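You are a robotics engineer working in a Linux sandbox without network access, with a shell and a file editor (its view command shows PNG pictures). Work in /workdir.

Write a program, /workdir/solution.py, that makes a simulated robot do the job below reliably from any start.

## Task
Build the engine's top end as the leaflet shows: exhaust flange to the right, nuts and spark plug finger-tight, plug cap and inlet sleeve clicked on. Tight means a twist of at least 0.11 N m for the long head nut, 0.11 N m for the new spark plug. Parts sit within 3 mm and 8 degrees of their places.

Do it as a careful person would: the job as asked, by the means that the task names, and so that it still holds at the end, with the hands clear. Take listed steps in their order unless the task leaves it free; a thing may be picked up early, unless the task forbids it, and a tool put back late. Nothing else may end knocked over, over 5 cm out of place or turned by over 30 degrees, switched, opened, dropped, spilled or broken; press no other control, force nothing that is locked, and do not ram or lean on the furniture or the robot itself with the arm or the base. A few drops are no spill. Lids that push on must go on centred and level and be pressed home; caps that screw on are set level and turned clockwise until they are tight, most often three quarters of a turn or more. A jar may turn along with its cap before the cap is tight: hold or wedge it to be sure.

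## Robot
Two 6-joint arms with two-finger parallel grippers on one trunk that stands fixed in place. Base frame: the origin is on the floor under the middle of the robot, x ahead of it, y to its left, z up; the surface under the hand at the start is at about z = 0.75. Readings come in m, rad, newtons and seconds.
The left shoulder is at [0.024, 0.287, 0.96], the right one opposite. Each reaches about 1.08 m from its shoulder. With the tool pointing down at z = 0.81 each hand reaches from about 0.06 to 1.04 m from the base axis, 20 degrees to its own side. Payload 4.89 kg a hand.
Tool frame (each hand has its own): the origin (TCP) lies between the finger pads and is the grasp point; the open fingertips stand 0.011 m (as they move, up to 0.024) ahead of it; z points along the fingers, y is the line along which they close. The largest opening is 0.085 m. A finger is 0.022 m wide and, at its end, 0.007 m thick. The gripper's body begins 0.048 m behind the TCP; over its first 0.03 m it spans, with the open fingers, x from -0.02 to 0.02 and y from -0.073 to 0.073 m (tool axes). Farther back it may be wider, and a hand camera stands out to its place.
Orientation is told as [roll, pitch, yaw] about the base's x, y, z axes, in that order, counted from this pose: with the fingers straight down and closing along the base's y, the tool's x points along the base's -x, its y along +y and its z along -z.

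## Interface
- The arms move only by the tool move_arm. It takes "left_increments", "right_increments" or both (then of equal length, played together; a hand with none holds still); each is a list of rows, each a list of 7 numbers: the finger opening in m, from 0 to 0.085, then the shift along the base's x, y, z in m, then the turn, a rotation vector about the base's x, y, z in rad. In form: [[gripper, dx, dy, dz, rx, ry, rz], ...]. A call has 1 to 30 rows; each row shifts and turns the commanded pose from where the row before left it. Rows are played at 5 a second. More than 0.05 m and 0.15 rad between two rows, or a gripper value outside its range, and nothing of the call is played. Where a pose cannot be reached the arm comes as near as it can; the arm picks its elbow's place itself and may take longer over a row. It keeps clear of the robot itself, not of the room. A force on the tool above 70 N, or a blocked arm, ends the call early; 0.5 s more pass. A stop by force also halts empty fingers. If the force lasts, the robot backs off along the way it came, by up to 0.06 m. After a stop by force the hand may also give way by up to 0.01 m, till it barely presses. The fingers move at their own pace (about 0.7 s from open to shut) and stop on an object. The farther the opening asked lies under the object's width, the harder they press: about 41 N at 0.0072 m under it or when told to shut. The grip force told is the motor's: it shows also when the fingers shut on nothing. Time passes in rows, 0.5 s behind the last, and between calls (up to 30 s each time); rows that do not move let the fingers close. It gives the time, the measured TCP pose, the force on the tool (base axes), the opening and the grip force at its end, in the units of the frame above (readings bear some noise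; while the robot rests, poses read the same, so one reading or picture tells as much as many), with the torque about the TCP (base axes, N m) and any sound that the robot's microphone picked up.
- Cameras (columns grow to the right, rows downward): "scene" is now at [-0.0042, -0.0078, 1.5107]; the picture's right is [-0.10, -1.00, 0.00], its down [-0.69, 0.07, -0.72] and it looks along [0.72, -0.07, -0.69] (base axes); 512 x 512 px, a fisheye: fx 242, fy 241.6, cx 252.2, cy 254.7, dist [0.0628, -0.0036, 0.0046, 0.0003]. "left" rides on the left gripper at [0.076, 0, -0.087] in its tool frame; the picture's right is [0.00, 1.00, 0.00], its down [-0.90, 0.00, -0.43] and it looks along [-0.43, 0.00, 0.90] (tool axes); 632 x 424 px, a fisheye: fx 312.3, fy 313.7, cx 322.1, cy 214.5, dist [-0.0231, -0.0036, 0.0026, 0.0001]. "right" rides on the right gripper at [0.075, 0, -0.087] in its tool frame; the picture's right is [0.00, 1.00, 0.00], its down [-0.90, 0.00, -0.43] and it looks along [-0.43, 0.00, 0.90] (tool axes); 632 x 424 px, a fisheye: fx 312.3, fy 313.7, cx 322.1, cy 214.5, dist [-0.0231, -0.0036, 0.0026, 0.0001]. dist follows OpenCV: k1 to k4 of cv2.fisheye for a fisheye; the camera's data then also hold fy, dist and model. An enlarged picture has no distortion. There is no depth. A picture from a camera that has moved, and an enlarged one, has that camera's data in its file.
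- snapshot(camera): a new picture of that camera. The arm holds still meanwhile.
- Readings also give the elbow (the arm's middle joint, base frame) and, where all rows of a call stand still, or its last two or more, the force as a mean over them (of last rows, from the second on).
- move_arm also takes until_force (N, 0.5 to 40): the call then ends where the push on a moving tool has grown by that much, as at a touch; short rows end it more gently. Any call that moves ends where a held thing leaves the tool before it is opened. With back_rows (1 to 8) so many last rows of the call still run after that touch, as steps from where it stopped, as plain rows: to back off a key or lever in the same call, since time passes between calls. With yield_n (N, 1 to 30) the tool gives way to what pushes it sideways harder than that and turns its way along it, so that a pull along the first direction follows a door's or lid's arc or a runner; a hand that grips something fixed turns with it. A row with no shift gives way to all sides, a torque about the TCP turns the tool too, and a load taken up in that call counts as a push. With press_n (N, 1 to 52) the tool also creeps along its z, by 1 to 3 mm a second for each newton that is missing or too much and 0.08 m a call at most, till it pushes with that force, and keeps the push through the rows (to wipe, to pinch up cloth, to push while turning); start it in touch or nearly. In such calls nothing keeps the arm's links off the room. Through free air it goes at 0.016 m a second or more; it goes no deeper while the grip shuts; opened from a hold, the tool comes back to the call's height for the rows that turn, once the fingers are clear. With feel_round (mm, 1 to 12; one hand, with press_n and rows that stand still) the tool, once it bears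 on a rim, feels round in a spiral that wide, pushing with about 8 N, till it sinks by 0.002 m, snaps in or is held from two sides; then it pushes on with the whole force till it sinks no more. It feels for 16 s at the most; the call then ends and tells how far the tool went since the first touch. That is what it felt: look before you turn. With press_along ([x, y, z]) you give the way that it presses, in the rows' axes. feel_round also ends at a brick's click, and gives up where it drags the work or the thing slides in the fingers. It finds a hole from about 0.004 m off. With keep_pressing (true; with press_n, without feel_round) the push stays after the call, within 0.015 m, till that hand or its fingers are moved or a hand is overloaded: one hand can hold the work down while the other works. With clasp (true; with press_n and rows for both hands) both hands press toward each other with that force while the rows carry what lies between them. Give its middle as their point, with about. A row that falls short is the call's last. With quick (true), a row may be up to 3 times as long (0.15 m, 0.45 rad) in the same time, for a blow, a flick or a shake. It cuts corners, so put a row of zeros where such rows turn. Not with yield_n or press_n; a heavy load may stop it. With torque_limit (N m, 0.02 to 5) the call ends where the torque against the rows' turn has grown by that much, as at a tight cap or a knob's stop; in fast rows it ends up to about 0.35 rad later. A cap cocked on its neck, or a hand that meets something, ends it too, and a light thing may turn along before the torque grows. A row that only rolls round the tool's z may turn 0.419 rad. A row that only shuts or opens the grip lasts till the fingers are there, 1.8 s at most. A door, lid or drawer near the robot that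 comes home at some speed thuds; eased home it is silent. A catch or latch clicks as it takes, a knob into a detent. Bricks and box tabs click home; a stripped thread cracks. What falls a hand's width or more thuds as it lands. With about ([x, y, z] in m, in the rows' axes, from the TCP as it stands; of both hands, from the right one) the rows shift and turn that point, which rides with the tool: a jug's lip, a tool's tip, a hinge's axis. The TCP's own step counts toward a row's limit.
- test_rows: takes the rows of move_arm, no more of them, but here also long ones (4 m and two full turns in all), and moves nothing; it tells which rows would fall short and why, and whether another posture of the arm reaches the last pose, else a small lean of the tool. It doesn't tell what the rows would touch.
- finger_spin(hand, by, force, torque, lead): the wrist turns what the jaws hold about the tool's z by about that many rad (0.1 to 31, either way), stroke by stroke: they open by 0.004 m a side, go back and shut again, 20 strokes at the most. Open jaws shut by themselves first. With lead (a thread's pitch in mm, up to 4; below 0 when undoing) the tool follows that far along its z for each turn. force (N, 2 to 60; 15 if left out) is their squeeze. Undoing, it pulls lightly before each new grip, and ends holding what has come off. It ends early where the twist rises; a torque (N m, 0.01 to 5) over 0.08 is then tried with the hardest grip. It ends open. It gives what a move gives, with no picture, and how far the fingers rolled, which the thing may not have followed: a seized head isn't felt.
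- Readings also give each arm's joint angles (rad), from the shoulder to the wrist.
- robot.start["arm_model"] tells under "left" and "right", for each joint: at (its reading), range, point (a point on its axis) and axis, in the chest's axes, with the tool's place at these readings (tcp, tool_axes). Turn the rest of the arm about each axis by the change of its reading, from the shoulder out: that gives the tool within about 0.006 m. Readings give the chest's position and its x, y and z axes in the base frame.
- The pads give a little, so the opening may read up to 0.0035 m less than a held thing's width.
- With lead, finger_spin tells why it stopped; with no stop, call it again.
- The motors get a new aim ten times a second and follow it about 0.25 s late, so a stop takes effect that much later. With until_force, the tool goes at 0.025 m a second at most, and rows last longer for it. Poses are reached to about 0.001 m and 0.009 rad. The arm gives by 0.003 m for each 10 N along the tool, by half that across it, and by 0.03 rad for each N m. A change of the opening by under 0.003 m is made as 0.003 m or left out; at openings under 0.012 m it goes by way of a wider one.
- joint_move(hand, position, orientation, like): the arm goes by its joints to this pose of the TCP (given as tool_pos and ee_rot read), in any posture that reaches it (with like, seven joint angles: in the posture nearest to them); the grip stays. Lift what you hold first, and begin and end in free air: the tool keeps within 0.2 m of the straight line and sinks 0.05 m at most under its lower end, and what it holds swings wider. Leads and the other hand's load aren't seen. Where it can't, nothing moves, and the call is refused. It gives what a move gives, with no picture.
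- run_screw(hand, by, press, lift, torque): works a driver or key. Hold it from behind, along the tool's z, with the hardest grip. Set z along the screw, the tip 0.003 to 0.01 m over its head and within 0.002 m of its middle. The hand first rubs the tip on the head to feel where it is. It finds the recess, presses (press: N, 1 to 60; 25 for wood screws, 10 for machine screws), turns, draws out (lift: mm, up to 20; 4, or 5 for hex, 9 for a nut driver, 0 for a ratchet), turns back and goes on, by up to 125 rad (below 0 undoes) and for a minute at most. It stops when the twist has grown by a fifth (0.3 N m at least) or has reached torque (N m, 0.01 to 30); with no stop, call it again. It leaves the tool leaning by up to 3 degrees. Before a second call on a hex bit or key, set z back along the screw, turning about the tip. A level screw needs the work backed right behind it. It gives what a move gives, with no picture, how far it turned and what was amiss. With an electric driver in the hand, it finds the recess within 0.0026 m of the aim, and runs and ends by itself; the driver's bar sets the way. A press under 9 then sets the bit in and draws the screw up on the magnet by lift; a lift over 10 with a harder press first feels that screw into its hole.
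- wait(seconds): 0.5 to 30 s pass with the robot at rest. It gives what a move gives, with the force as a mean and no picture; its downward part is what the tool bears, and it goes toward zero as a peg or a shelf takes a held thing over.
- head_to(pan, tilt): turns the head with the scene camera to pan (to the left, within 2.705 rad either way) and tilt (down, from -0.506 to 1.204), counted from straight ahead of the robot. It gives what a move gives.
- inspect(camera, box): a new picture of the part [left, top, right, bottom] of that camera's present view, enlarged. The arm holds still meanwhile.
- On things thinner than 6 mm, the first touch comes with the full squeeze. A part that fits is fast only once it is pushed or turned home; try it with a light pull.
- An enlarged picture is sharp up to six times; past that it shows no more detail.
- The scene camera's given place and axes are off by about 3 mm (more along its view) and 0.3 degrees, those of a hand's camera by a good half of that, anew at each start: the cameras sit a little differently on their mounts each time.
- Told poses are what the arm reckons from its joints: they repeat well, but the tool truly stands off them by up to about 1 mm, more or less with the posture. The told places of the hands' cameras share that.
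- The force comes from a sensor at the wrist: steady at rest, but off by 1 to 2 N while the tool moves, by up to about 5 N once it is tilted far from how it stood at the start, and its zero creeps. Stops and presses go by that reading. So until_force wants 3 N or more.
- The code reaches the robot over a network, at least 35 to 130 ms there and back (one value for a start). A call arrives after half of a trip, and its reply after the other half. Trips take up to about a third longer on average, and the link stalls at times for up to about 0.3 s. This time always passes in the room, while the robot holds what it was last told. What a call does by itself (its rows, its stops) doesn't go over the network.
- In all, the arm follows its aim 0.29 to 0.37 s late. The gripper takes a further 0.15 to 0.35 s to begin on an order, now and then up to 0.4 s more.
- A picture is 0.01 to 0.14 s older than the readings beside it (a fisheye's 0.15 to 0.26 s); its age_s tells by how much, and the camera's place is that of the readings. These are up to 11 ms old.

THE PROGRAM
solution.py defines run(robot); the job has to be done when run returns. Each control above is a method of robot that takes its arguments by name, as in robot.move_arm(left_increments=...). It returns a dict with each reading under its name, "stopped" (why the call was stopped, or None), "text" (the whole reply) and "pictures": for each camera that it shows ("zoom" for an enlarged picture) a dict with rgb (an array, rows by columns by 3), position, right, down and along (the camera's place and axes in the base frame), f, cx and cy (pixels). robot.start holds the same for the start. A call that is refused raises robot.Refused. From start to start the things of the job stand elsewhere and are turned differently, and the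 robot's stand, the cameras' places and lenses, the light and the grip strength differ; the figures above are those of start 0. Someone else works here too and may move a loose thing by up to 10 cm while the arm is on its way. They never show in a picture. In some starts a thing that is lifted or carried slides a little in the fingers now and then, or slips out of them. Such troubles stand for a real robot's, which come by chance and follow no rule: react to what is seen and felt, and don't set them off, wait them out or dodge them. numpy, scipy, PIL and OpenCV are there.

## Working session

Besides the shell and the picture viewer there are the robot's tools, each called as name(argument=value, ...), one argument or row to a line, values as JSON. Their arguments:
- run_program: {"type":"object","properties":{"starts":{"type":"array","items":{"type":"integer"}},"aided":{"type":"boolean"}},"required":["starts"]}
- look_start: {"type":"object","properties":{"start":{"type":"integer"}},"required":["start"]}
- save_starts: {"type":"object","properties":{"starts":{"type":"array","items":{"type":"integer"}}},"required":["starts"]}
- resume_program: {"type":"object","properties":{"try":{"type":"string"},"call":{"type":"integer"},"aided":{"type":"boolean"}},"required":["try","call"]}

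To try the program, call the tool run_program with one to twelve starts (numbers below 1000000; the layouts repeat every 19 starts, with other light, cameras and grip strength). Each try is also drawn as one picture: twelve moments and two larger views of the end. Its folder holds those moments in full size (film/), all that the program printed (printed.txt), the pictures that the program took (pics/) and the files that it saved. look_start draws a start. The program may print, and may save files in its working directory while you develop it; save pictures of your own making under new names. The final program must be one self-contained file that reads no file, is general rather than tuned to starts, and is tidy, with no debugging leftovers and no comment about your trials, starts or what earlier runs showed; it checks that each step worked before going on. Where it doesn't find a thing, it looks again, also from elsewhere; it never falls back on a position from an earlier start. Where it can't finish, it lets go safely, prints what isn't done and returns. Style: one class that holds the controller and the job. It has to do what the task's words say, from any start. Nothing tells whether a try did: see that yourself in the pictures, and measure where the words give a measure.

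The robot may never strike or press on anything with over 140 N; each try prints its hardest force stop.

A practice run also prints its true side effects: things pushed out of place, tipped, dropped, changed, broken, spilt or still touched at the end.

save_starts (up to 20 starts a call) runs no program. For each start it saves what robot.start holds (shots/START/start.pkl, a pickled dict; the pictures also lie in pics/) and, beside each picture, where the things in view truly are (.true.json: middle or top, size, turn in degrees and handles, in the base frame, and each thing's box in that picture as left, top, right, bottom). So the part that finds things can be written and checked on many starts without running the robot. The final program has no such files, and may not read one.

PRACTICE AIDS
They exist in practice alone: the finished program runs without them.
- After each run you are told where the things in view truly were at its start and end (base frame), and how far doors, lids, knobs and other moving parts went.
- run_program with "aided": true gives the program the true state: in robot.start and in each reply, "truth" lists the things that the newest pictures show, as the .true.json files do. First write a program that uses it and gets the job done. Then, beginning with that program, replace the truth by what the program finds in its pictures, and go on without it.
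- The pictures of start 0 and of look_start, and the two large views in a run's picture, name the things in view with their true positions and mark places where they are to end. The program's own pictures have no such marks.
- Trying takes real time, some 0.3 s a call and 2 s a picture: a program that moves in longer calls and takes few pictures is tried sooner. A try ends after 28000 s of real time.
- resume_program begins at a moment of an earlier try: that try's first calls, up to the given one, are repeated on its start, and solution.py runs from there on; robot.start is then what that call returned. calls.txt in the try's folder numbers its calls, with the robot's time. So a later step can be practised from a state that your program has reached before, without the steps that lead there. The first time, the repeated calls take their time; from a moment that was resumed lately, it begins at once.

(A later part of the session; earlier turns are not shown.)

```bash
cd /workdir && cat src/g_handle.py src/h_fit.py
```

```text
    # ------------------------------------------------------------ picking up and setting down

    def look_at(self, hand, sort, pose):
        return self.look(hand, middle_of(sort, pose), max(1.25 * sort.radius, 0.025))

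    def measure(self, sort, pose, views, slack):
        """Where a part rests, from close pictures."""
        if is_lying(pose):
            sway = 0.07 * (sort is PLUG)
            pose, quality = fit_part(sort, pose, views, [0.4 * MM, slack, slack, 0.04, sway, sway], pose[:3, :3])
        else:
            twist = 0.04 * bool(sort.period)
            level = fit_part(sort, pose, views, [slack, slack, 0.5 * MM, 0, 0, twist])
            pose, quality = level
            if quality < GOOD_FIT and sort.height < 5 * MM:
                tilted = fit_part(sort, pose, views, [slack, slack, 2.5 * MM, 0.1, 0.1, twist])
                pose, quality = tilted if tilted[1] > quality + 0.15 else level
        if quality < FAIR_FIT:
            raise Setback(f"the {sort.name} is not as it was seen")
        return pose

    def revisit(self, move):
        """Look again at the part that a move is to take, and at its neighbours. Gives the part as it is now."""
        hand, sort, middle = move.hand, move.part.kind, middle_of(move.part.kind, move.part.pose)
        self.arms[hand].opening = WIDE_OPEN
        view = self.look_from_above(hand, middle, 0.16, 0.27 + sort.height / 2, 0.15, yaw_of(move.start @ move.grip.tool))
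        if view is None:
            return move.part
        self.take_stock(view, middle, 0.12, [sort], 0.75)
        for part in self.parts_of(sort):
            if np.linalg.norm(middle_of(sort, part.pose) - middle) < 0.012:
                part.views = [self.look_at(hand, sort, part.pose)]
                part.pose = self.measure(sort, part.pose, part.views, 1.2 * MM)
                return part
        raise Setback(f"the {sort.name} is no longer where it was")

    def pick(self, move):
        hand, grip, sort, pose = move.hand, move.grip, move.part.kind, move.start
        arm = self.arms[hand]
        self.take_over(hand)
        arm.opening = move.opening
        self.travel(hand, self.hover_over(pose @ grip.tool, sort, pose))
        view = self.look_at(hand, sort, pose)
        if sort is PLUG:
            pose = self.measure(sort, pose, [*move.part.views, view], 1.5 * MM)
        pose = self.measure(sort, pose, [view], 1.2 * MM)
        grasp = self.above_bench(pose @ grip.tool)
        self.glide(hand, self.hover_over(grasp, sort, pose, 3 * MM), pace=0.015)
        if self.feel(hand, (grasp - arm.aim)[:3, 3], 6, 4 * MM):
            if (self.tool(hand) - grasp)[2, 3] > 2 * MM:
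                raise Setback(f"a finger came down on something beside the {sort.name}")
            self.glide(hand, shifted(arm.aim, 0.9 * MM * UP))
        else:
            self.play(hand, [arm.aim] * 2)
        self.take_hold(hand, sort, pose, grip)
        self.loose = [part for part in self.loose if part is not move.part]
        self.glide(hand, shifted(arm.aim, 0.028 * UP), pace=0.012)
        self.check_grip(hand)

    def take_hold(self, hand, sort, pose, grip):
        self.set_jaws(hand, grip.width - sort.squeeze)
        if abs(self.gap(hand) - grip.width) > 4 * MM:
            raise Setback(f"the fingers did not close on the {sort.name}")
        self.arms[hand].held = SimpleNamespace(kind=sort, home=pose, width=self.gap(hand), grip=inverse(self.tool(hand)) @ pose)

    def hover_over(self, grasp, sort, pose, margin=0.012):
        """The grasp pose, raised until the fingertips clear the part's top by a margin."""
        top = max(middle[2] + abs(axes[2]) @ half for middle, axes, half, _ in solids(sort, pose))
        lowest = carry(grasp, [[x, 0, tip_reach(0.02)] for x in (-0.011, 0.011)])[:, 2].min()
        return shifted(grasp, (top + margin - lowest) * UP)

    def is_holding(self, hand):
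        arm = self.arms[hand]
        return arm.held is not None and self.gap(hand) > max(arm.held.width - 2.6 * MM, arm.opening + MM)

    def check_grip(self, hand):
        """Measure how the held part sits in the fingers, allowing for more slip only if less does not explain it."""
        held = self.arms[hand].held
        if not self.is_holding(hand):
            raise Setback(f"the {held.kind.name} has left the fingers")
        view = self.look_at(hand, held.kind, self.tool(hand) @ held.grip)
        spread = np.array([0.6, 0.7, 0.6, 30, 30, 10] if is_large(held.kind) else [0.6, 0.4, 0.6, 4, 20, 4]) * MM
        fits = []
        for looser in (1, 3, 8):
            slip = np.power(looser, [1, 0.5, 1, 0.5, 1, 1]) * spread
            pose, quality = fit_part(held.kind, view.tool @ held.grip, [view], slip, view.tool[:3, :3])
            fits.append((quality - 0.06 * len(fits), pose))
            if quality > GOOD_FIT:
                break
        quality, pose = max(fits, key=lambda fit: fit[0])
        if quality < FAIR_FIT:
            raise Setback(f"the {held.kind.name} cannot be made out in the fingers")
        held.grip = inverse(view.tool) @ pose

    def holding_at(self, hand, pose, rise=0.0):
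        """The tool pose that holds the part rise above a pose."""
        return shifted(pose, rise * UP) @ inverse(self.arms[hand].held.grip)

    def height_over(self, hand, pose):
        """How high the held part is above a pose."""
        return (self.tool(hand) @ self.arms[hand].held.grip - pose)[2, 3]

    def release(self, hand, play=RELEASE_PLAY):
        self.arms[hand].held = None
        self.set_jaws(hand, self.gap(hand) + play)

    def withdraw(self, hand, also=()):
        """Raise the hand until it is clear of all that stands on the bench, and of the boxes given."""
        arm, boxes = self.arms[hand], [b for b in [*self.obstacles(), *also] if b[2][2] < 0.5]
        load = None if arm.held is None else load_balls(arm.held)
        for rise in np.arange(0, 0.16, 0.004):
            pose = self.pulled_in(hand, shifted(arm.aim, rise * UP), 0.003)
            if self.room(hand, pose, boxes, load=load) > 9 * MM:
                break
        self.glide(hand, pose, pace=0.015)

    def set_down(self, hand, pose, blind=False):
        """Set the held part down in a pose and let go. Blind, it is not looked at and felt down from higher up."""
        arm = self.arms[hand]
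        sort, margin = arm.held.kind, 0.022 if blind else 5 * MM
        self.travel(hand, self.holding_at(hand, pose, 0.028))
        if not blind:
            self.check_grip(hand)
        self.glide(hand, self.holding_at(hand, pose, margin), pace=0.012)
        if self.feel(hand, -(margin + 4 * MM) * UP, 3, 1 * MM):
            self.glide(hand, shifted(arm.aim, 0.8 * MM * UP))
        elif not blind:
            raise Setback(f"the {sort.name} met no support")
        self.release(hand)
        self.loose.append(sighting(sort, pose, pose[:3, 3] + UP))
        self.glide(hand, self.hover_over(arm.aim, sort, pose), pace=0.015)

    def fetch(self, seat):
        """Find a part for a seat, stand it up or shift it as needed, and take it. Gives the last move."""
        sort = seat.kind
        for _ in range(4):
            for effort in range(4):
                move = self.next_move(self.parts_of(sort), seat)
                if move:
                    break
                self.survey([sort], self.last_seen, effort)
            move = move or self.next_move(self.parts_of(sort), seat)
            if move is None:
                raise Unfinished(f"no {sort.name} can be {'taken' if self.parts_of(sort) else 'found'}")
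            self.last_seen = move.part.pose[:3, 3]
            self.mishaps.append(move)
            part = self.revisit(move)
            self.mishaps.pop()
            move = self.next_move([part], seat)
            if move is None:
                continue
            self.mishaps.append(move)
            self.pick(move)
            if move.fits:
                return move
            self.set_down(move.hand, move.goal)
            self.mishaps.pop()
        raise Setback(f"the {sort.name} has not come to stand ready")

    # ------------------------------------------------------------ fitting

    def built_up(self, but=None):
        """The fitted parts that are tall enough to hide something, as boxes."""
        return [b for part in self.fitted if part.kind is not but and part.kind.height > 0.01 for b in solids(part.kind, part.pose)]

    def engine_in(self, view, hand, guide, screens=()):
        """The engine's frame, shifted to where a picture shows the guide: the engine or a part on it."""
        engine = self.arms[hand].engine
        start = engine if guide is ENGINE else engine @ inverse(self.engine) @ next(part.pose for part in self.fitted if part.kind is guide)
        pose, quality = fit_part(guide, start, [view], [0.7 * MM, 0.7 * MM, 0.2 * MM, 0, 0, 0.001 if guide is ENGINE else 0.02],
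                                 screens=[*screens, *self.built_up(but=guide)])
        return shifted(engine, (pose - start)[:3, 3] * [1, 1, 0]) if quality >= FAIR_FIT else engine

    def line_up(self, hand, seat, goal):
        """Hold the part just over the way into its seat. Gives the seat as this hand finds it."""
        arm, sort = self.arms[hand], seat.kind
        hover = self.pulled_in(hand, self.holding_at(hand, arm.engine @ goal, seat.entry + HOVER), 0.004)
        asides = [shifted(hover, 0.01 * UP + way * heading(yaw_of(hover) + side))
                  for way, side in ((-0.07, 0), (-0.085, 0.9), (-0.085, -0.9), (-0.1, 1.6), (-0.1, -1.6)) if is_large(sort)]
        asides = [pose for pose in asides if self.room(hand, pose, self.obstacles(), load=load_balls(arm.held)) > 0.012]
        self.travel(hand, asides[0] if asides else hover)
        view = self.look(hand, carry(arm.engine @ goal, [0, 0, seat.entry]), 0.06 if is_large(sort) else 0.045)
        pose = self.engine_in(view, hand, seat.guide, solids(sort, view.tool @ arm.held.grip)) @ goal
        if asides:
            self.travel(hand, hover)
        self.check_grip(hand)
        self.settle(hand, self.holding_at(hand, pose, seat.entry + 2.5 * MM))
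        return pose

    def lower(self, hand, pose, height, beyond):
        """Take the held part down to a height over its seat, feeling round wherever it catches."""
        arm = self.arms[hand]
        for _ in range(4):
            before = self.height_over(hand, pose)
            self.feel(hand, (height - before - beyond) * UP, 5, 3 * MM if before - height > 0.012 else 1.5 * MM)
            if self.height_over(hand, pose) < height + 1.5 * MM:
                return True
            self.play(hand, [arm.aim] * 3, press_n=8, feel_round=3, press_along=[0, 0, -1])
            if self.height_over(hand, pose) < height + 1.5 * MM:
                return True
            if self.height_over(hand, pose) > before - 4 * MM:
                return False
        return False

    def insert(self, hand, seat, goal):
        """Bring the held part into its seat as far as it goes freely. Gives the seat as this hand finds it."""
        height = seat.let_go if seat.finish == "set" else seat.entry - 3 * MM
        for _ in range(3):
            pose = self.line_up(hand, seat, goal)
            if self.lower(hand, pose, height, 0 if seat.let_go else 3 * MM):
                if seat.let_go and self.height_over(hand, pose) < height - 1.5 * MM:
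                    self.feel(hand, (height - self.height_over(hand, pose)) * UP, 4)
                self.check_grip(hand)
                if self.height_over(hand, pose) < height + 3 * MM:
                    return pose
            self.glide(hand, shifted(self.arms[hand].aim, (seat.entry + 6 * MM - self.height_over(hand, pose)) * UP), pace=0.012)
            self.check_grip(hand)
        raise Setback(f"the {seat.kind.name} does not go in")

    def screw_down(self, hand, seat, pose, grip):
        """Spin the part in the fingers until it is finger-tight. Tells whether it is."""
        arm, sort = self.arms[hand], seat.kind
        for _ in range(7):
            self.reading = self.robot.finger_spin(hand=hand, by=31, lead=THREAD_PITCH, torque=FINGER_TIGHT)
            arm.aim, arm.opening, arm.held = self.tool(hand), self.gap(hand), None
            if self.reading["stopped"]:
                return "twist" in self.reading["stopped"]
            expected = upright((arm.aim @ inverse(grip.tool))[:3, 3], yaw_of(arm.aim @ inverse(grip.tool)))
            seen, quality = fit_part(sort, expected, [self.look_at(hand, sort, expected)], [0.5 * MM, 0.5 * MM, 2.5 * MM, 0, 0, 0.3])
            sunk = min((expected - seen)[2, 3], (expected - pose)[2, 3])
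            if quality >= FAIR_FIT and sunk > MM:
                self.glide(hand, shifted(arm.aim, -sunk * UP))
        return False

    def click_on(self, hand, seat, pose):
        """Push the held part home and try it with a light pull. Tells whether it holds."""
        arm = self.arms[hand]
        self.feel(hand, -(self.height_over(hand, pose) + 0.012) * UP, 40, 1.5 * MM)
        self.play(hand, [arm.aim] * 3, press_n=50, press_along=[0, 0, -1])
        self.play(hand, [arm.aim] * 3, press_n=1, press_along=[0, 0, -1])
        holds = self.feel(hand, 4 * MM * UP, 4, 0.8 * MM)
        self.feel(hand, -6 * MM * UP, 8, 0.8 * MM)
        return holds

    def finish(self, hand, seat, pose, grip):
        """Make the part fast as its step asks, let go and draw back. Tells whether it is fast."""
        self.delivered = True
        if seat.finish == "screw":
            fast = self.screw_down(hand, seat, pose, grip)
        else:
            fast = seat.finish == "set" or self.click_on(hand, seat, pose)
            self.release(hand, 0.02 if seat.kind is FOOT_GASKET else RELEASE_PLAY)
        self.withdraw(hand, solids(seat.kind, shifted(pose, (seat.entry if seat.finish != "set" else 0) * UP)))
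        return fast

    def fit_in_seat(self, hand, seat, view):
        """The pose, in the engine's frame, of a part in or over its seat that suits a picture best, and how well."""
        sort = seat.kind
        engine = self.engine_in(view, hand, seat.guide, solids(sort, self.engine @ seat.pose))
        screens = [] if sort.height > 0.02 or seat.pose[2, 3] > 0.1 else solids(ENGINE, engine)[6:]
        play = 1.2 * MM if is_large(sort) else 0.6 * MM
        fits = []
        for rise in [0, *np.arange(4 * MM, seat.entry + 4 * MM, 6 * MM)]:
            spread = [play, play, 2.2 * MM if rise else 0.7 * MM, 0.02, 0.02, 0.3 * (seat.finish == "screw") + 0.01]
            pose, quality = fit_part(sort, shifted(engine @ seat.pose, rise * UP), [view], spread, screens=screens)
            fits.append((inverse(engine) @ pose, quality - 0.05 * (rise > 0) - 0.15 * (rise > max(seat.let_go, 0.014))))
            if quality > GOOD_FIT + 0.1:
                break
        return max(fits, key=lambda fit: fit[1])

    def find_in_seat(self, hand, seat):
        """Look at a seat, from further sides if in doubt. Gives the pose of the part in or over it, or None."""
        sort, place, fits = seat.kind, seat.pose[:3, 3], []
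        outward = np.arctan2(place[1], place[0]) if place[:2].any() else np.pi
        self.arms[hand].opening = WIDE_OPEN
        for side in (0, 0.8, -0.8):
            self.fitted.append(SimpleNamespace(kind=sort, pose=shifted(self.engine @ seat.pose, 0.012 * UP)))
            try:
                view = self.look_from_above(hand, carry(self.engine @ seat.pose, [0, 0, sort.height]), 0.075, 0.21, 0.45, outward + side)
            finally:
                self.fitted.pop()
            fits += [] if view is None else [self.fit_in_seat(hand, seat, view)]
            if fits and fits[-1][1] > GOOD_FIT:
                break
        pose, quality = max(fits, key=lambda fit: fit[1], default=(None, 0))
        return pose if quality > SEATED_FIT else None

    def press_down(self, seat, near):
        """Press one side of a gasket that hangs on the studs down with shut fingers. Gives the place pressed."""
        boxes, place = self.obstacles(), self.engine @ seat.pose
        ways = [(self.station_cost(hand, pose @ poke.tool, 0, seat.let_go, boxes) + 30 * np.linalg.norm((pose @ poke.tool - near)[:2, 3]),
                 hand, pose @ poke.tool) for hand in HANDS for pose in likenesses(seat.kind, place) for poke in POKES]
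        cost, hand, tool = min(ways, key=lambda way: way[0])
        if cost == np.inf:
            raise Setback(f"the {seat.kind.name} cannot be pressed down")
        tool = self.arms[hand].engine @ inverse(self.engine) @ tool
        self.take_over(hand)
        self.arms[hand].opening = 0.0
        self.travel(hand, shifted(tool, (seat.let_go + 0.012) * UP))
        self.feel(hand, -(seat.let_go + 0.012) * UP, 4, 3 * MM)
        self.withdraw(hand)
        return tool

    def rework(self, seat, found):
        """Take hold again of a part that is not home yet and finish it. Tells whether it is then fast."""
        part = sighting(seat.kind, self.engine @ found, None)
        move = self.fitting_move(part, seat)
        if move is None:
            raise Setback(f"the {seat.kind.name} cannot be taken hold of again")
        hand, arm = move.hand, self.arms[move.hand]
        pose = arm.engine @ inverse(self.engine) @ move.start
        self.take_over(hand)
        arm.opening = move.opening
        self.travel(hand, self.hover_over(pose @ move.grip.tool, seat.kind, pose))
        if self.feel(hand, (pose @ move.grip.tool - arm.aim)[:3, 3], 6, 4 * MM):
            raise Setback(f"a finger came down on something beside the {seat.kind.name}")
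        self.take_hold(hand, seat.kind, pose, move.grip)
        home = shifted(pose, (seat.pose - found)[2, 3] * UP)
        if seat.finish == "set":
            self.lower(hand, home, seat.let_go, 0 if seat.let_go else 3 * MM)
        return self.finish(hand, seat, home, move.grip)

    # ------------------------------------------------------------ the job

    def recover(self, seat):
        """After a setback: put back what is still held, and get both hands empty and clear."""
        for hand in HANDS:
            arm = self.arms[hand]
            if self.is_parked(hand):
                continue
            self.play(hand, [arm.aim] * 2)
            if arm.held is not None and not self.is_holding(hand):
                self.last_seen = (self.tool(hand) @ arm.held.grip)[:3, 3]
                self.delivered |= np.linalg.norm((self.last_seen - carry(self.engine @ seat.pose, (0, 0, 0)))[:2]) < 5 * MM
            if self.is_holding(hand) and not self.delivered:
                try:
                    self.withdraw(hand)
                    self.set_down(hand, arm.held.home, blind=True)
                    continue
                except Setback as trouble:
                    print(f"While putting it back: {trouble}.")
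                    if self.is_holding(hand):
                        self.feel(hand, (self.engine - arm.aim)[2, 3] * UP, 4, 4 * MM)
            self.release(hand)
            self.withdraw(hand)

    def install(self, seat):
        """Carry out one step of the leaflet and see that it worked."""
        self.mishaps, self.delivered = [], False
        hand, fast, side = HANDS[0], False, self.engine
        for _ in range(ATTEMPTS):
            try:
                if not self.delivered:
                    move = self.fetch(seat)
                    hand, side, fast = move.hand, move.goal @ move.grip.tool, False
                    goal = shifted(inverse(self.engine) @ move.goal, -seat.let_go * UP)
                    fast = self.finish(hand, seat, self.insert(hand, seat, goal), move.grip)
                found = self.find_in_seat(hand, seat)
                if found is not None and is_home(seat, found) and (fast or seat.finish == "set"):
                    self.fitted.append(SimpleNamespace(kind=seat.kind, pose=self.engine @ upright(seat.pose[:3, 3], yaw_of(found))))
                    return
                if seat.kind is FOOT_GASKET:
                    side = self.engine @ upright((0, 0, 0), np.pi / 2) @ inverse(self.engine) @ self.press_down(seat, side)
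                elif found is not None:
                    fast = self.rework(seat, found)
                else:
                    self.delivered, self.last_seen = False, self.engine[:3, 3]
                    raise Setback(f"the {seat.kind.name} is not in its place")
            except Setback as trouble:
                print(f"Trying again: {trouble}.")
                self.recover(seat)
        raise Unfinished(f"the {seat.kind.name} could not be fitted")

    def prepare(self):
        self.find_station()
        for hand in HANDS:
            if not any(self.calibrate(hand) > GOOD_FIT for _ in range(3)):
                raise Unfinished(f"the {hand} camera cannot make out the engine")
            self.move_map(self.arms[hand].engine)
        self.last_seen = carry(self.engine, [-0.08, -0.46, 0])
        for effort in range(2):
            self.survey(KINDS, self.last_seen, effort)

    def build(self):
        try:
            self.prepare()
            for seat in LEAFLET:
                self.install(seat)
        except (Setback, Unfinished, self.robot.Refused) as trouble:
            print(f"Stopped: {trouble}.")
        for hand in HANDS if self.engine is not None else ():
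            self.park(hand)
        left = [seat.kind.name for seat in LEAFLET[len(self.fitted):]]
        print("Not done: " + ", ".join(left) + "." if left else "The top end is built.")


def run(robot):
    TopEndBuilder(robot).build()
```

```bash
cd /workdir && cat src/a_geo.py src/b_space.py src/c2_find.py
```

```text
# ---------------------------------------------------------------- geometry

def unit(v):
    v = np.asarray(v, float)
    return v / np.maximum(np.linalg.norm(v, axis=-1, keepdims=True), 1e-12)


def wrap(angle, period=2 * np.pi):
    return (angle + period / 2) % period - period / 2


def heading(angle):
    return np.array([np.cos(angle), np.sin(angle), 0.0])


def turn(vector):
    return cv2.Rodrigues(np.asarray(vector, float))[0]


def turn_between(a, b):
    """The rotation vector that takes orientation a to orientation b."""
    return Rotation.from_matrix(b @ a.T).as_rotvec()


def angle_between(a, b):
    return float(np.arccos(np.clip(unit(a) @ unit(b), -1, 1)))


def swing(a, b):
    """The shortest rotation vector from direction a to direction b."""
    return unit(np.cross(a, b)) * angle_between(a, b)


def frame(position=(0, 0, 0), axes=np.eye(3)):
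    pose = np.eye(4)
    pose[:3, :3], pose[:3, 3] = axes, position
    return pose


def upright(position, yaw=0.0):
    return frame(position, turn(UP * yaw))


def lying(position, yaw):
    """A pose whose z axis lies level along the heading, with its x axis up."""
    along = heading(yaw)
    return frame(position, np.column_stack([UP, np.cross(along, UP), along]))


def downward(position, yaw=0.0, lean=0.0):
    """A tool pose with the camera on the side of the heading; lean tips the hand to that side."""
    return frame(position, turn(UP * yaw) @ turn([0, lean, 0]) @ np.diag([1.0, -1.0, -1.0]))


def shifted(pose, by):
    return frame(pose[:3, 3] + by, pose[:3, :3])


def carry(pose, points):
    return np.asarray(points, float) @ pose[:3, :3].T + pose[:3, 3]


def yaw_of(pose):
    return float(np.arctan2(pose[1, 0], pose[0, 0]))


def inverse(pose):
    return frame(-pose[:3, :3].T @ pose[:3, 3], pose[:3, :3].T)


# ---------------------------------------------------------------- pictures

def make_view(picture):
    axes = np.column_stack([picture["right"], picture["down"], picture["along"]])
    return SimpleNamespace(
        image=cv2.GaussianBlur(picture["rgb"].astype(np.float32) / 255, (0, 0), 0.7),
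        pose=frame(picture["position"], Rotation.from_matrix(axes).as_matrix()), dist=picture.get("dist"), fingers=[],
        focal=np.array([picture["f"], picture.get("fy", picture["f"])]), centre=np.array([picture["cx"], picture["cy"]]))


def remounted(view, change):
    """The view as it would be with the lens shifted and turned on its mount."""
    return SimpleNamespace(**{**vars(view), "pose": view.lens @ change @ inverse(view.lens) @ view.pose})


def project(view, points):
    local = (np.asarray(points, float) - view.pose[:3, 3]) @ view.pose[:3, :3]
    if view.dist is None:
        scale = 1 / np.maximum(local[..., 2], 1e-3)
    else:
        radius = np.maximum(np.hypot(local[..., 0], local[..., 1]), 1e-9)
        angle = np.arctan2(radius, local[..., 2])
        scale = angle * np.polyval([*view.dist[::-1], 1], angle ** 2) / radius
    return local[..., :2] * scale[..., None] * view.focal + view.centre


def sample(view, pixels):
    """Colours at an array (rows, columns, 2) of pixel places; NaN outside the picture."""
    pixels = np.clip(pixels, -9, 9999).astype(np.float32)
    return cv2.remap(view.image, pixels[..., 0], pixels[..., 1], cv2.INTER_LINEAR,
                     borderMode=cv2.BORDER_CONSTANT, borderValue=(np.nan,) * 3)


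def in_picture(view, points):
    pixels = project(view, points)
    return ((pixels > 2) & (pixels < np.array(view.image.shape[1::-1]) - 3)).all(-1)


def plan_grid(pose, half, step):
    """Points of a square patch in the xy plane of a pose; rows run along x, columns along y."""
    count = int(round(half / step))
    line = np.arange(-count, count + 1) * step
    x, y = np.meshgrid(line, line, indexing="ij")
    return carry(pose, np.stack([x, y, np.zeros_like(x)], -1))


# ---------------------------------------------------------------- edge models
# An edge set has rows of (point, tangent, shade). Shade +1 or -1 asks for the brighter side to
# lie right or left of the tangent as the camera sees it; 0 takes either.

def ring(radius, z=0.0, x=0.0, y=0.0, shade=0, count=32, arc=(0, 2 * np.pi)):
    """A circle about z; seen from above, shade +1 means brighter outside."""
    a = arc[0] + (np.arange(count) + 0.5) * (arc[1] - arc[0]) / count
    c, s, one = np.cos(a), np.sin(a), np.ones(count)
    return np.column_stack([x + radius * c, y + radius * s, z * one, -s, c, 0 * one, shade * one])


def line(a, b, shade=0, count=12):
    a, b = np.asarray(a, float), np.asarray(b, float)
    points = a + np.outer((np.arange(count) + 0.5) / count, b - a)
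    return np.column_stack([points, np.tile([*unit(b - a), shade], (count, 1))])


def outline(corners, z, shade=0, count=12, trim=0.0):
    """The sides of a polygon given counter-clockwise, each cut short by trim at both ends."""
    corners = np.column_stack([corners, np.full(len(corners), z)])
    return np.vstack([line(a + trim * unit(b - a), b - trim * unit(b - a), shade, count)
                      for a, b in zip(corners, np.roll(corners, -1, 0))])


def flanks(eye, radius, low, high, x=0.0, y=0.0, shade=0, count=10):
    """The two outlines of a cylinder along z as seen from eye; shade +1 means brighter outside."""
    bearing = np.arctan2(eye[1] - y, eye[0] - x)
    spread = np.arccos(radius / max(np.hypot(eye[0] - x, eye[1] - y), 1.5 * radius))
    right, left = ([x + radius * np.cos(a), y + radius * np.sin(a)] for a in (bearing + spread, bearing - spread))
    return np.vstack([line([*right, low], [*right, high], shade, count), line([*left, high], [*left, low], shade, count)])


def placed(pose, edges):
    return np.column_stack([carry(pose, edges[:, :3]), edges[:, 3:6] @ pose[:3, :3].T, edges[:, 6]])


def edge_pixels(view, edges):
    """Where edges fall in a picture, their normals there, and pixels per metre at each."""
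    at = project(view, edges[:, :3])
    along = unit(project(view, edges[:, :3] + 1e-4 * edges[:, 3:6]) - at)
    scale = view.focal[0] / np.linalg.norm(edges[:, :3] - view.pose[:3, 3], axis=1)
    return at, np.column_stack([-along[:, 1], along[:, 0]]), scale


def edge_contrast(view, at, normal, shade, offsets):
    """The step in colour across each edge at offsets (pixels) along its normal."""
    along = np.column_stack([normal[:, 1], -normal[:, 0]])
    places = at[:, None] + offsets[..., None] * normal[:, None]
    step = sum(sample(view, places + normal[:, None] + k * along[:, None])
               - sample(view, places - normal[:, None] + k * along[:, None]) for k in (-1.5, 0, 1.5)) / 3
    size = np.nan_to_num(np.linalg.norm(step, axis=-1))
    return np.where(step.sum(-1) * shade[:, None] < 0, 0, size)


def find_edges(view, edges, reach):
    """For each model edge: the nearest clear picture edge within reach, its normal and a weight."""
    at, normal, scale = edge_pixels(view, edges)
    span = np.maximum(reach * scale, 1.5)
    offsets = np.arange(-int(span.max() + 1.5), int(span.max() + 1.5) + 1, dtype=float)
    size = edge_contrast(view, at, normal, edges[:, 6], offsets)
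    before, middle, after = size[:, :-2], size[:, 1:-1], size[:, 2:]
    nearness = np.exp(-0.5 * (offsets[1:-1] / span[:, None] / 0.7) ** 2) * (abs(offsets[1:-1]) <= span[:, None] + 0.5)
    merit = np.sqrt(middle) * nearness * ((middle >= before) & (middle > after))
    rows, best = np.arange(len(at)), merit.argmax(1)
    b, m, a = before[rows, best], middle[rows, best], after[rows, best]
    offset = offsets[1:-1][best] + np.clip(0.5 * (a - b) / np.maximum(2 * m - a - b, 1e-6), -0.5, 0.5)
    weight = np.clip((m - FAINT_EDGE) / (3 * FAINT_EDGE), 0, 1) * (merit[rows, best] > 0)
    return at + offset[:, None] * normal, normal / scale[:, None], weight


def linearise(scene, values, spread, targets):
    """How far each edge lies from its target along the normal, and how that grows with each value."""
    def misses(trial):
        return np.concatenate([((project(view, edges[:, :3]) - target) * normal).sum(1)
                               for (view, edges), (target, normal, *_) in zip(scene(trial), targets)])

    miss = misses(values)
    return miss, np.column_stack([(misses(values + 1e-3 * nudge) - miss) / 1e-3 for nudge in np.diag(spread)])


def sweep_edges(scene, spread):
    """Try thousands of values within the spread and give those at which most edges show."""
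    pairs = scene(0 * spread)
    pixels = [edge_pixels(view, edges) for view, edges in pairs]
    _, slope = linearise(scene, 0 * spread, spread, [(at, normal / scale[:, None]) for at, normal, scale in pixels])
    size = np.sqrt(np.mean((slope ** 2).sum(1)))
    step = max(0.1 * MM, size / 30)
    offsets = np.arange(-120, 121) * step
    shown = np.vstack([edge_contrast(view, at, normal, edges[:, 6], np.outer(scale, offsets))
                       for (view, edges), (at, normal, scale) in zip(pairs, pixels)])
    shown = np.tanh(shown / (5 * FAINT_EDGE)).astype(np.float32)
    dice = np.random.default_rng(0)
    rows = dice.permutation(len(slope))[:400]
    trials = dice.normal(size=(3000, len(spread)))
    for blur, width in ((0.15, 0.3), (0.08, 0.12), (0.04, 0.05), (0.02, 0)):
        table = cv2.GaussianBlur(shown[rows], (41, 1), max(blur * size / step, 0.5))
        columns = np.clip(np.rint(trials @ slope[rows].T / step).astype(int) + 120, 0, 240)
        scores = table[np.arange(len(rows)), columns].mean(1) - 0.004 * (trials ** 2).sum(1)
        trials = np.repeat(trials[np.argsort(-scores)[:60]], 25, axis=0)
        trials += width * dice.normal(size=trials.shape)
    return trials[0] * spread


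def fit_edges(scene, spread, reaches, sweep=True):
    """Find the values that lay a model's edges on the pictures' edges.

    scene(values) lists (view, edges); spread says how far each value may stray from zero.
    Gives the values and the share of the edges that then have a picture edge close by.
    """
    spread = np.maximum(spread, 1e-7)
    values = sweep_edges(scene, spread) if sweep else 0 * spread
    for reach in np.array(reaches) * MM:
        found = [find_edges(view, edges, reach) for view, edges in scene(values)]
        weight = np.concatenate([w for _, _, w in found])
        miss, slope = linearise(scene, values, spread, found)
        step = np.zeros(len(spread))
        for width in (reach, reach / 2, reach / 3, reach / 3):
            trust = weight / (1 + ((miss + slope @ step) / width) ** 2) ** 2 / EDGE_NOISE ** 2
            step = -np.linalg.solve(slope.T @ (slope * trust[:, None]) + np.eye(len(spread)),
                                    slope.T @ (trust * miss) + values / spread)
        values = values + step * spread
    return values, float(np.mean((abs(miss + slope @ step) < 0.6 * reach) * np.minimum(2 * weight, 1)))


# ---------------------------------------------------------------- room for the hand

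def box(pose, low, high, corner=0.0):
    """A box between two corners (mm) in a pose, its upright edges rounded by corner."""
    low, high = np.array(low) * MM, np.array(high) * MM
    return carry(pose, (low + high) / 2), pose[:3, :3], (high - low) / 2, corner * MM


def box_distances(points, boxes):
    """Signed distances, points by boxes."""
    def outside(a, b):
        return np.hypot(np.maximum(a, 0), np.maximum(b, 0)) + np.minimum(np.maximum(a, b), 0)

    middle, axes, half, corner = (np.array(column) for column in zip(*boxes))
    x, y, z = (abs((points[None] - middle[:, None]) @ axes) - half[:, None]).T
    return outside(outside(x + corner, y + corner) - corner, z)


def hidden(points, eye, boxes):
    """Which points the boxes, taken with square corners, hide from an eye."""
    covered = np.zeros(len(points), bool)
    for middle, axes, half, _ in boxes:
        start, way = (eye - middle) @ axes, (points - eye) @ axes + 1e-12
        a, b = (-half - start) / way, (half - start) / way
        covered |= np.maximum(np.minimum(a, b).max(1), 0) < np.minimum(np.maximum(a, b).min(1), 0.998)
    return covered


def clearance(balls, boxes):
    return float((box_distances(balls[:, :3], boxes) - balls[:, 3:]).min())


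def tip_reach(opening):
    """How far the fingertips stand ahead of the TCP."""
    return float(np.interp(opening / MM, [0, 12, 25, 40, 60, 85], [24.3, 24.3, 23.8, 22.5, 18.7, 11.0])) * MM


def hand_balls(opening):
    """The gripper with its camera as balls (x, y, z, radius) in the tool frame."""
    half, tip = opening / 2 / MM, tip_reach(opening) / MM
    balls = [(0, 0, -118, 39), (0, 0, -155, 39), (0, 0, -195, 41), (-42, 0, -92, 17), (-42, 0, -108, 17),
             (82, 0, -97, 21), (55, 0, -114, 10), (0, 0, -68, 22)]
    for side in (-1, 1):
        for x in (-7.5, 0, 7.5):
            balls += [(x, side * (half + 3.5), tip - back, 3.5) for back in (3.5, 9, 16, 24, 32)]
        for x in (-5, 5):
            balls += [(x, side * (half + 7), tip - back, 6.5) for back in (12, 22, 32)]
            balls += [(x, side * (half + out), tip - 45, 10) for out in (9, 22)]
            balls += [(x, side * (half / 2 + 38), tip / 2 - 57, 11), (x, side * 64, -68 - half / 3, 11)]
        balls += [(0, side * 20, -48, 20), (0, side * 30, -80, 21)]
    return np.array(balls) * MM


def finger_boxes(tool, opening):
    """The fingers and their links, for what they hide from the camera."""
    half, tip = opening / 2 / MM, tip_reach(opening) / MM
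    return [box(tool, (-x, min(side * inner, side * outer), tip - far), (x, max(side * inner, side * outer), tip - near))
            for side in (-1, 1) for x, inner, outer, near, far in
            ((11.5, half + 0.6, half + 8, 0, 40), (9, half + 6, half + 14, 5, 40), (20, half + 1, half + 50, 36, 110))]


def finger_edges(opening):
    """The borders of the grey strip that each finger shows the camera, in the tool frame."""
    half, tip = opening / 2 / MM, tip_reach(opening) / MM
    found = []
    for side in (-1, 1):
        inner, outer = side * (half + 1.4), side * (half + 6.5)
        found += [line([11, inner, tip - 36], [11, inner, tip - 6], side, 40),
                  line([11, outer, tip - 16], [11, outer, tip - 36], side, 40),
                  line([11, outer - side, tip - 37.4], [11, inner + side, tip - 37.4], side, 60)]
    return np.vstack(found) * [MM, MM, MM, 1, 1, 1, 1]


def unhidden(edges, eye, inside):
    """The edges from which the way to the eye does not pass through a solid."""
    steps = np.geomspace(0.8, 130, 36) * MM
    points = edges[:, None, :3] + unit(eye - edges[:, :3])[:, None] * steps[:, None]
    return edges[~inside(points.reshape(-1, 3)).reshape(len(edges), -1).any(1)]


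# ---------------------------------------------------------------- finding things on the bench
# A tone is a colour relative to the bench's blue: warmth, greenness and lightness, each with its
# tolerance. That holds under any light and for any camera.

TONE_AXES = np.array([[1, -0.5, 1 / 3], [0, 1, 1 / 3], [-1, -0.5, 1 / 3]], np.float32)
TONES = {"bench": ((0.02, 0, 0), (0.12, 0.05, 0.9)), "steel": ((0.35, 0, 0.15), (0.17, 0.05, 0.7)),
         "white": ((0.33, 0, 0.5), (0.2, 0.05, 0.35)), "dark": ((0.35, 0, -0.6), (0.14, 0.05, 0.4)),
         "brass": ((0.72, 0.17, 0), (0.3, 0.08, 0.9)), "orange": ((1.3, 0.12, 0), (0.5, 0.12, 0.8)),
         "copper": ((1.15, 0.01, 0), (0.4, 0.07, 0.8)), "red": ((1.25, -0.38, -0.3), (0.45, 0.15, 0.8)),
         "green": ((0.27, 0.27, 0), (0.15, 0.09, 0.6)), "wood": ((0.88, 0.09, 0), (0.25, 0.07, 0.7))}


def plan_of(view, centre, half, step):
    """A picture as a map of the bench round a point, with a layer for each tone and edge direction."""
    points = plan_grid(frame(centre), half, step)
    logs = np.log(sample(view, project(view, points)) + 0.04)
    tones = logs @ TONE_AXES
    cool = abs(tones[..., 0] - np.nanpercentile(tones[..., 0], 15)) < 0.1
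    tones -= np.median(tones[cool], axis=0)
    layers = [np.exp(-0.5 * (((tones - mean) / spread) ** 2).sum(-1)) for mean, spread in TONES.values()]
    layers[0] = np.maximum(layers[0], 0.5 * layers[-1])
    across, along = (cv2.Sobel(logs, cv2.CV_32F, *order, scale=0.25) for order in ((0, 1), (1, 0)))
    for angle in np.arange(8) * np.pi / 8:
        square_on, sideways = (np.linalg.norm(across * np.cos(a) + along * np.sin(a), axis=-1) for a in (angle + np.pi / 2, angle))
        layers.append(cv2.dilate(np.nan_to_num(np.tanh(np.maximum(square_on - sideways, 0) / 0.3)), np.ones((2, 2))))
    layers = np.nan_to_num(np.array(layers, np.float32))
    layers[:, [0, -1]] = layers[:, :, [0, -1]] = 0
    return SimpleNamespace(layers=layers, origin=points[0, 0], step=step, eye=view.pose[:3, 3], centre=centre, half=half)


def blank_out(plan, boxes):
    """Wipe from a plan what the boxes hide."""
    points = plan_grid(frame(plan.centre), plan.half, 2 * MM)
    clear = ~hidden(points.reshape(-1, 3), plan.eye, boxes).reshape(points.shape[:2])
    plan.layers *= cv2.resize(clear.astype(np.float32), plan.layers.shape[1:])


def template(sort, pose, yaws, **spots):
    """How a thing looks from above in a pose over the origin: its edges, and spots (mm) of each tone."""
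    view = SimpleNamespace(pose=frame([0, 0, 2]), fingers=[])
    edges = placed(pose, seen_edges(sort, pose, view))
    edges = edges[abs(edges[:, 5]) < 0.5]
    return SimpleNamespace(kind=sort, pose=pose, yaws=np.array(yaws), edges=edges[::1 + len(edges) // 90],
                           spots=[(list(TONES).index(tone), carry(pose, at[:, :3] * MM)) for tone, at in spots.items()])


def layer_values(plan, layers, points, places, yaw):
    """A plan's values under a template's points, for each place of the template."""
    enlarged = (plan.eye[2] - plan.origin[2]) / (plan.eye[2] - plan.origin[2] - points[:, 2:])
    at = places[:, None, :2] + (points @ turn(UP * yaw).T)[:, :2] - plan.eye[:2]
    cells = np.clip(np.rint((plan.eye[:2] + at * enlarged - plan.origin[:2]) / plan.step), 0, plan.layers.shape[1] - 1).astype(int)
    return plan.layers[layers, cells[..., 0], cells[..., 1]]


def tone_match(plan, pattern, places, yaw):
    shares = [layer_values(plan, layer, points, places, yaw).mean(1) for layer, points in pattern.spots]
    return np.prod(shares, axis=0) ** (1 / len(shares))


def edge_match(plan, pattern, places, yaw):
    directions = np.rint((np.arctan2(pattern.edges[:, 4], pattern.edges[:, 3]) + yaw) * 8 / np.pi).astype(int) % 8
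    return layer_values(plan, len(TONES) + directions, pattern.edges[:, :3], places, yaw).mean(1)


def matches(plan, pattern, reach, count):
    """The best poses of a template within reach of the plan's centre, with their scores."""
    def scores(places, yaws):
        return np.array([tone_match(plan, pattern, places, yaw) * edge_match(plan, pattern, places, yaw) for yaw in yaws])

    places = plan_grid(frame(plan.centre), reach, plan.step * (1 if len(pattern.yaws) == 1 else 2)).reshape(-1, 3)
    layer, points = pattern.spots[0]
    hue = np.max([layer_values(plan, layer, points[::2], places, yaw).mean(1) for yaw in pattern.yaws[::9]], axis=0)
    best = np.argsort(-hue)[:30000 // len(pattern.yaws[::3])]
    places = places[best[hue[best] > 0.15]]
    rough, found = scores(places, pattern.yaws[::3]).max(0), []
    while len(found) < count and rough.max(initial=0) > 0.08:
        seed = places[rough.argmax()]
        rough[np.linalg.norm(places - seed, axis=1) < 0.8 * pattern.kind.radius] = 0
        near = plan_grid(frame(seed), 3 * plan.step, plan.step).reshape(-1, 3)
        fine = scores(near, pattern.yaws)
        yaw, place = np.unravel_index(fine.argmax(), fine.shape)
        found.append((float(fine.max()), upright(near[place], pattern.yaws[yaw]) @ pattern.pose))
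    return sorted(found, key=lambda match: -match[0])


def degrees(start, stop, step):
    return np.radians(np.arange(start, stop, step))


def stripes(x, ys, low, high, count=4):
    """Spots along z on the upper side of a part that lies down."""
    return np.vstack([line([x, side * y, low], [x, side * y, high], count=count) for y in ys for side in (-1, 1)])


def standing(sort, rest=0, holder=None, usual=True, fair=0.36, **spots):
    """The template of an upright part, on the bench or at a height in its holder. A match counts from the score fair."""
    yaws = degrees(0, np.degrees(sort.period) - 1, 2.5) if sort.period else [0.0]
    return SimpleNamespace(**vars(template(sort, frame(rest * MM * UP), yaws, **spots)), holder=holder, usual=usual, fair=fair)


def laid(sort, usual=True, fair=0.36, **spots):
    """The template of a part on its side, with the bench all round it."""
    out, length = sort.high[0] / MM + 3.5, sort.height / MM
    rim = np.vstack([stripes(0, [out], 0, length), *[line([0, -3, z], [0, 3, z], count=3) for z in (-4.5, length + 4.5)]])
    pattern = template(sort, lying([-sort.height / 2, 0, sort.lies_at], 0), degrees(0, 180 if sort.reversible else 360, 4), **spots, bench=rim)
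    return SimpleNamespace(**vars(pattern), holder=None, usual=usual, fair=fair)


def sheet_shape():
    found = line([0, 212, 0], [0, -212, 0], count=40), line([0, -212, 0], [120, -212, 0]), line([120, 212, 0], [0, 212, 0])
    return dict(edges=lambda eye: np.vstack(found), inside=lambda points: points[:, 2] < -9, solids=[((0, -212, -8), (304, 212, 2), 0)])


SHEET = kind("leaflet", sheet_shape(), [])
SHEET_LOOK = template(SHEET, frame(axes=turn([0, -np.radians(61), 0])), degrees(-21, 22, 1.5),
                      white=np.vstack([line([x, -200, 0], [x, 200, 0], count=20) for x in (12, 70)]),
                      bench=np.vstack([line([-12, -230, 0], [-12, 230, 0]), *[line([0, y, 0], [30, y, 0], count=4) for y in (-230, 230)]]))
ENGINE_LOOK = template(ENGINE, frame(), degrees(-12, 13, 2),
                       orange=np.vstack([line([-95, side * 30, 4], [-95, side * 88, 4], count=6) for side in (-1, 1)]
                                        + [line([-20, side * 80, 4], [20, side * 80, 4], count=4) for side in (-1, 1)]),
                       steel=ring(15, 110, count=6))
WEBS = np.vstack([ring(37, 1.5, count=3, arc=(a - 0.5, a + 0.5)) for a in degrees(0, 360, 90)])
PART_LOOKS = [
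    standing(FOOT_GASKET, 12, GASKET_RACK, green=WEBS),
    standing(HEAD_GASKET, 12, GASKET_RACK, copper=WEBS),
    standing(BARREL, fair=0.45, white=WEBS + [0, 0, 68.5, 0, 0, 0, 0], copper=line([64, -8, 49], [64, 8, 49], count=4)),
    standing(HEAD, steel=ring(42, 15, count=16), bench=ring(72, 12, count=16)),
    standing(FOOT_GASKET, usual=False, green=WEBS),
    standing(HEAD_GASKET, usual=False, copper=WEBS, bench=ring(20, count=8)),
    standing(WASHER, 12, WASHER_RAIL, white=ring(7, 2.4, count=12), wood=ring(1.5, count=4)),
    standing(PLUG, 6, PLUG_BLOCK, white=ring(4.5, 59, count=12), steel=ring(8.5, 27, count=12)),
    laid(CAP, red=np.vstack([stripes(7, [3, 7.5], 1, 34), stripes(4, [3], 37, 45, 2)])),
    standing(CAP, fair=0.4, red=np.vstack([ring(3, 46, count=4), ring(8, 35, count=12)]), bench=ring(15, 35, count=12)),
    laid(PLUG, white=stripes(5, [2], 29, 57), dark=stripes(6, [2, 4], 2, 11, 2)),
    standing(PLUG, usual=False, white=ring(4.5, 59, count=12), steel=ring(8.5, 27, count=12), bench=ring(17, 22, count=12)),
    standing(SLEEVE, dark=ring(15.5, 32, count=16), bench=ring(24, 25, count=16)),
    laid(SLEEVE, usual=False, dark=stripes(13, [5, 13], 1, 31)),
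    laid(NUT, brass=stripes(4, [2, 5.5], 1, 23)),
    standing(NUT, fair=0.28, brass=np.vstack([ring(5.6, 24, count=12), ring(2, 24, count=4)]), bench=ring(12, 20, count=12)),
    standing(WASHER, usual=False, white=ring(7, 2.4, count=12), bench=np.vstack([ring(2, count=6), ring(13, count=8)])),
    standing(DOWEL, fair=0.52, steel=ring(5, 16, count=12), bench=ring(8.5, 14, count=12)),
    laid(DOWEL, usual=False, fair=0.45, steel=stripes(5, [1, 4], 1, 15))]


def sighting(sort, pose, eye, pattern=None, score=1.1):
    """A loose part as last seen; a score over 1 is a fair match."""
    return SimpleNamespace(kind=sort, pose=pose, eye=eye, pattern=pattern, score=score, views=[])


def distinct(parts):
    """Sighted parts without those that are a larger or clearer one seen again or mistaken."""
    kept = []
    for part in sorted(parts, key=lambda part: -min(part.score, 1.6 + 0.05 * part.score) * part.kind.radius ** 0.3):
        middle = middle_of(part.kind, part.pose)
        core = carry(part.pose, [[0, 0, share * part.kind.height] for share in (0.25, 0.5, 0.75)])
        if is_large(part.kind):
            core = middle + ring(0.025, count=8)[:, :3]
        for other in kept:
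            boxes = solids(other.kind, other.pose)
            if box_distances(core, boxes).min() < 2 * MM or hidden(middle[None], part.eye, boxes)[0]:
                break
        else:
            kept.append(part)
    return kept
```

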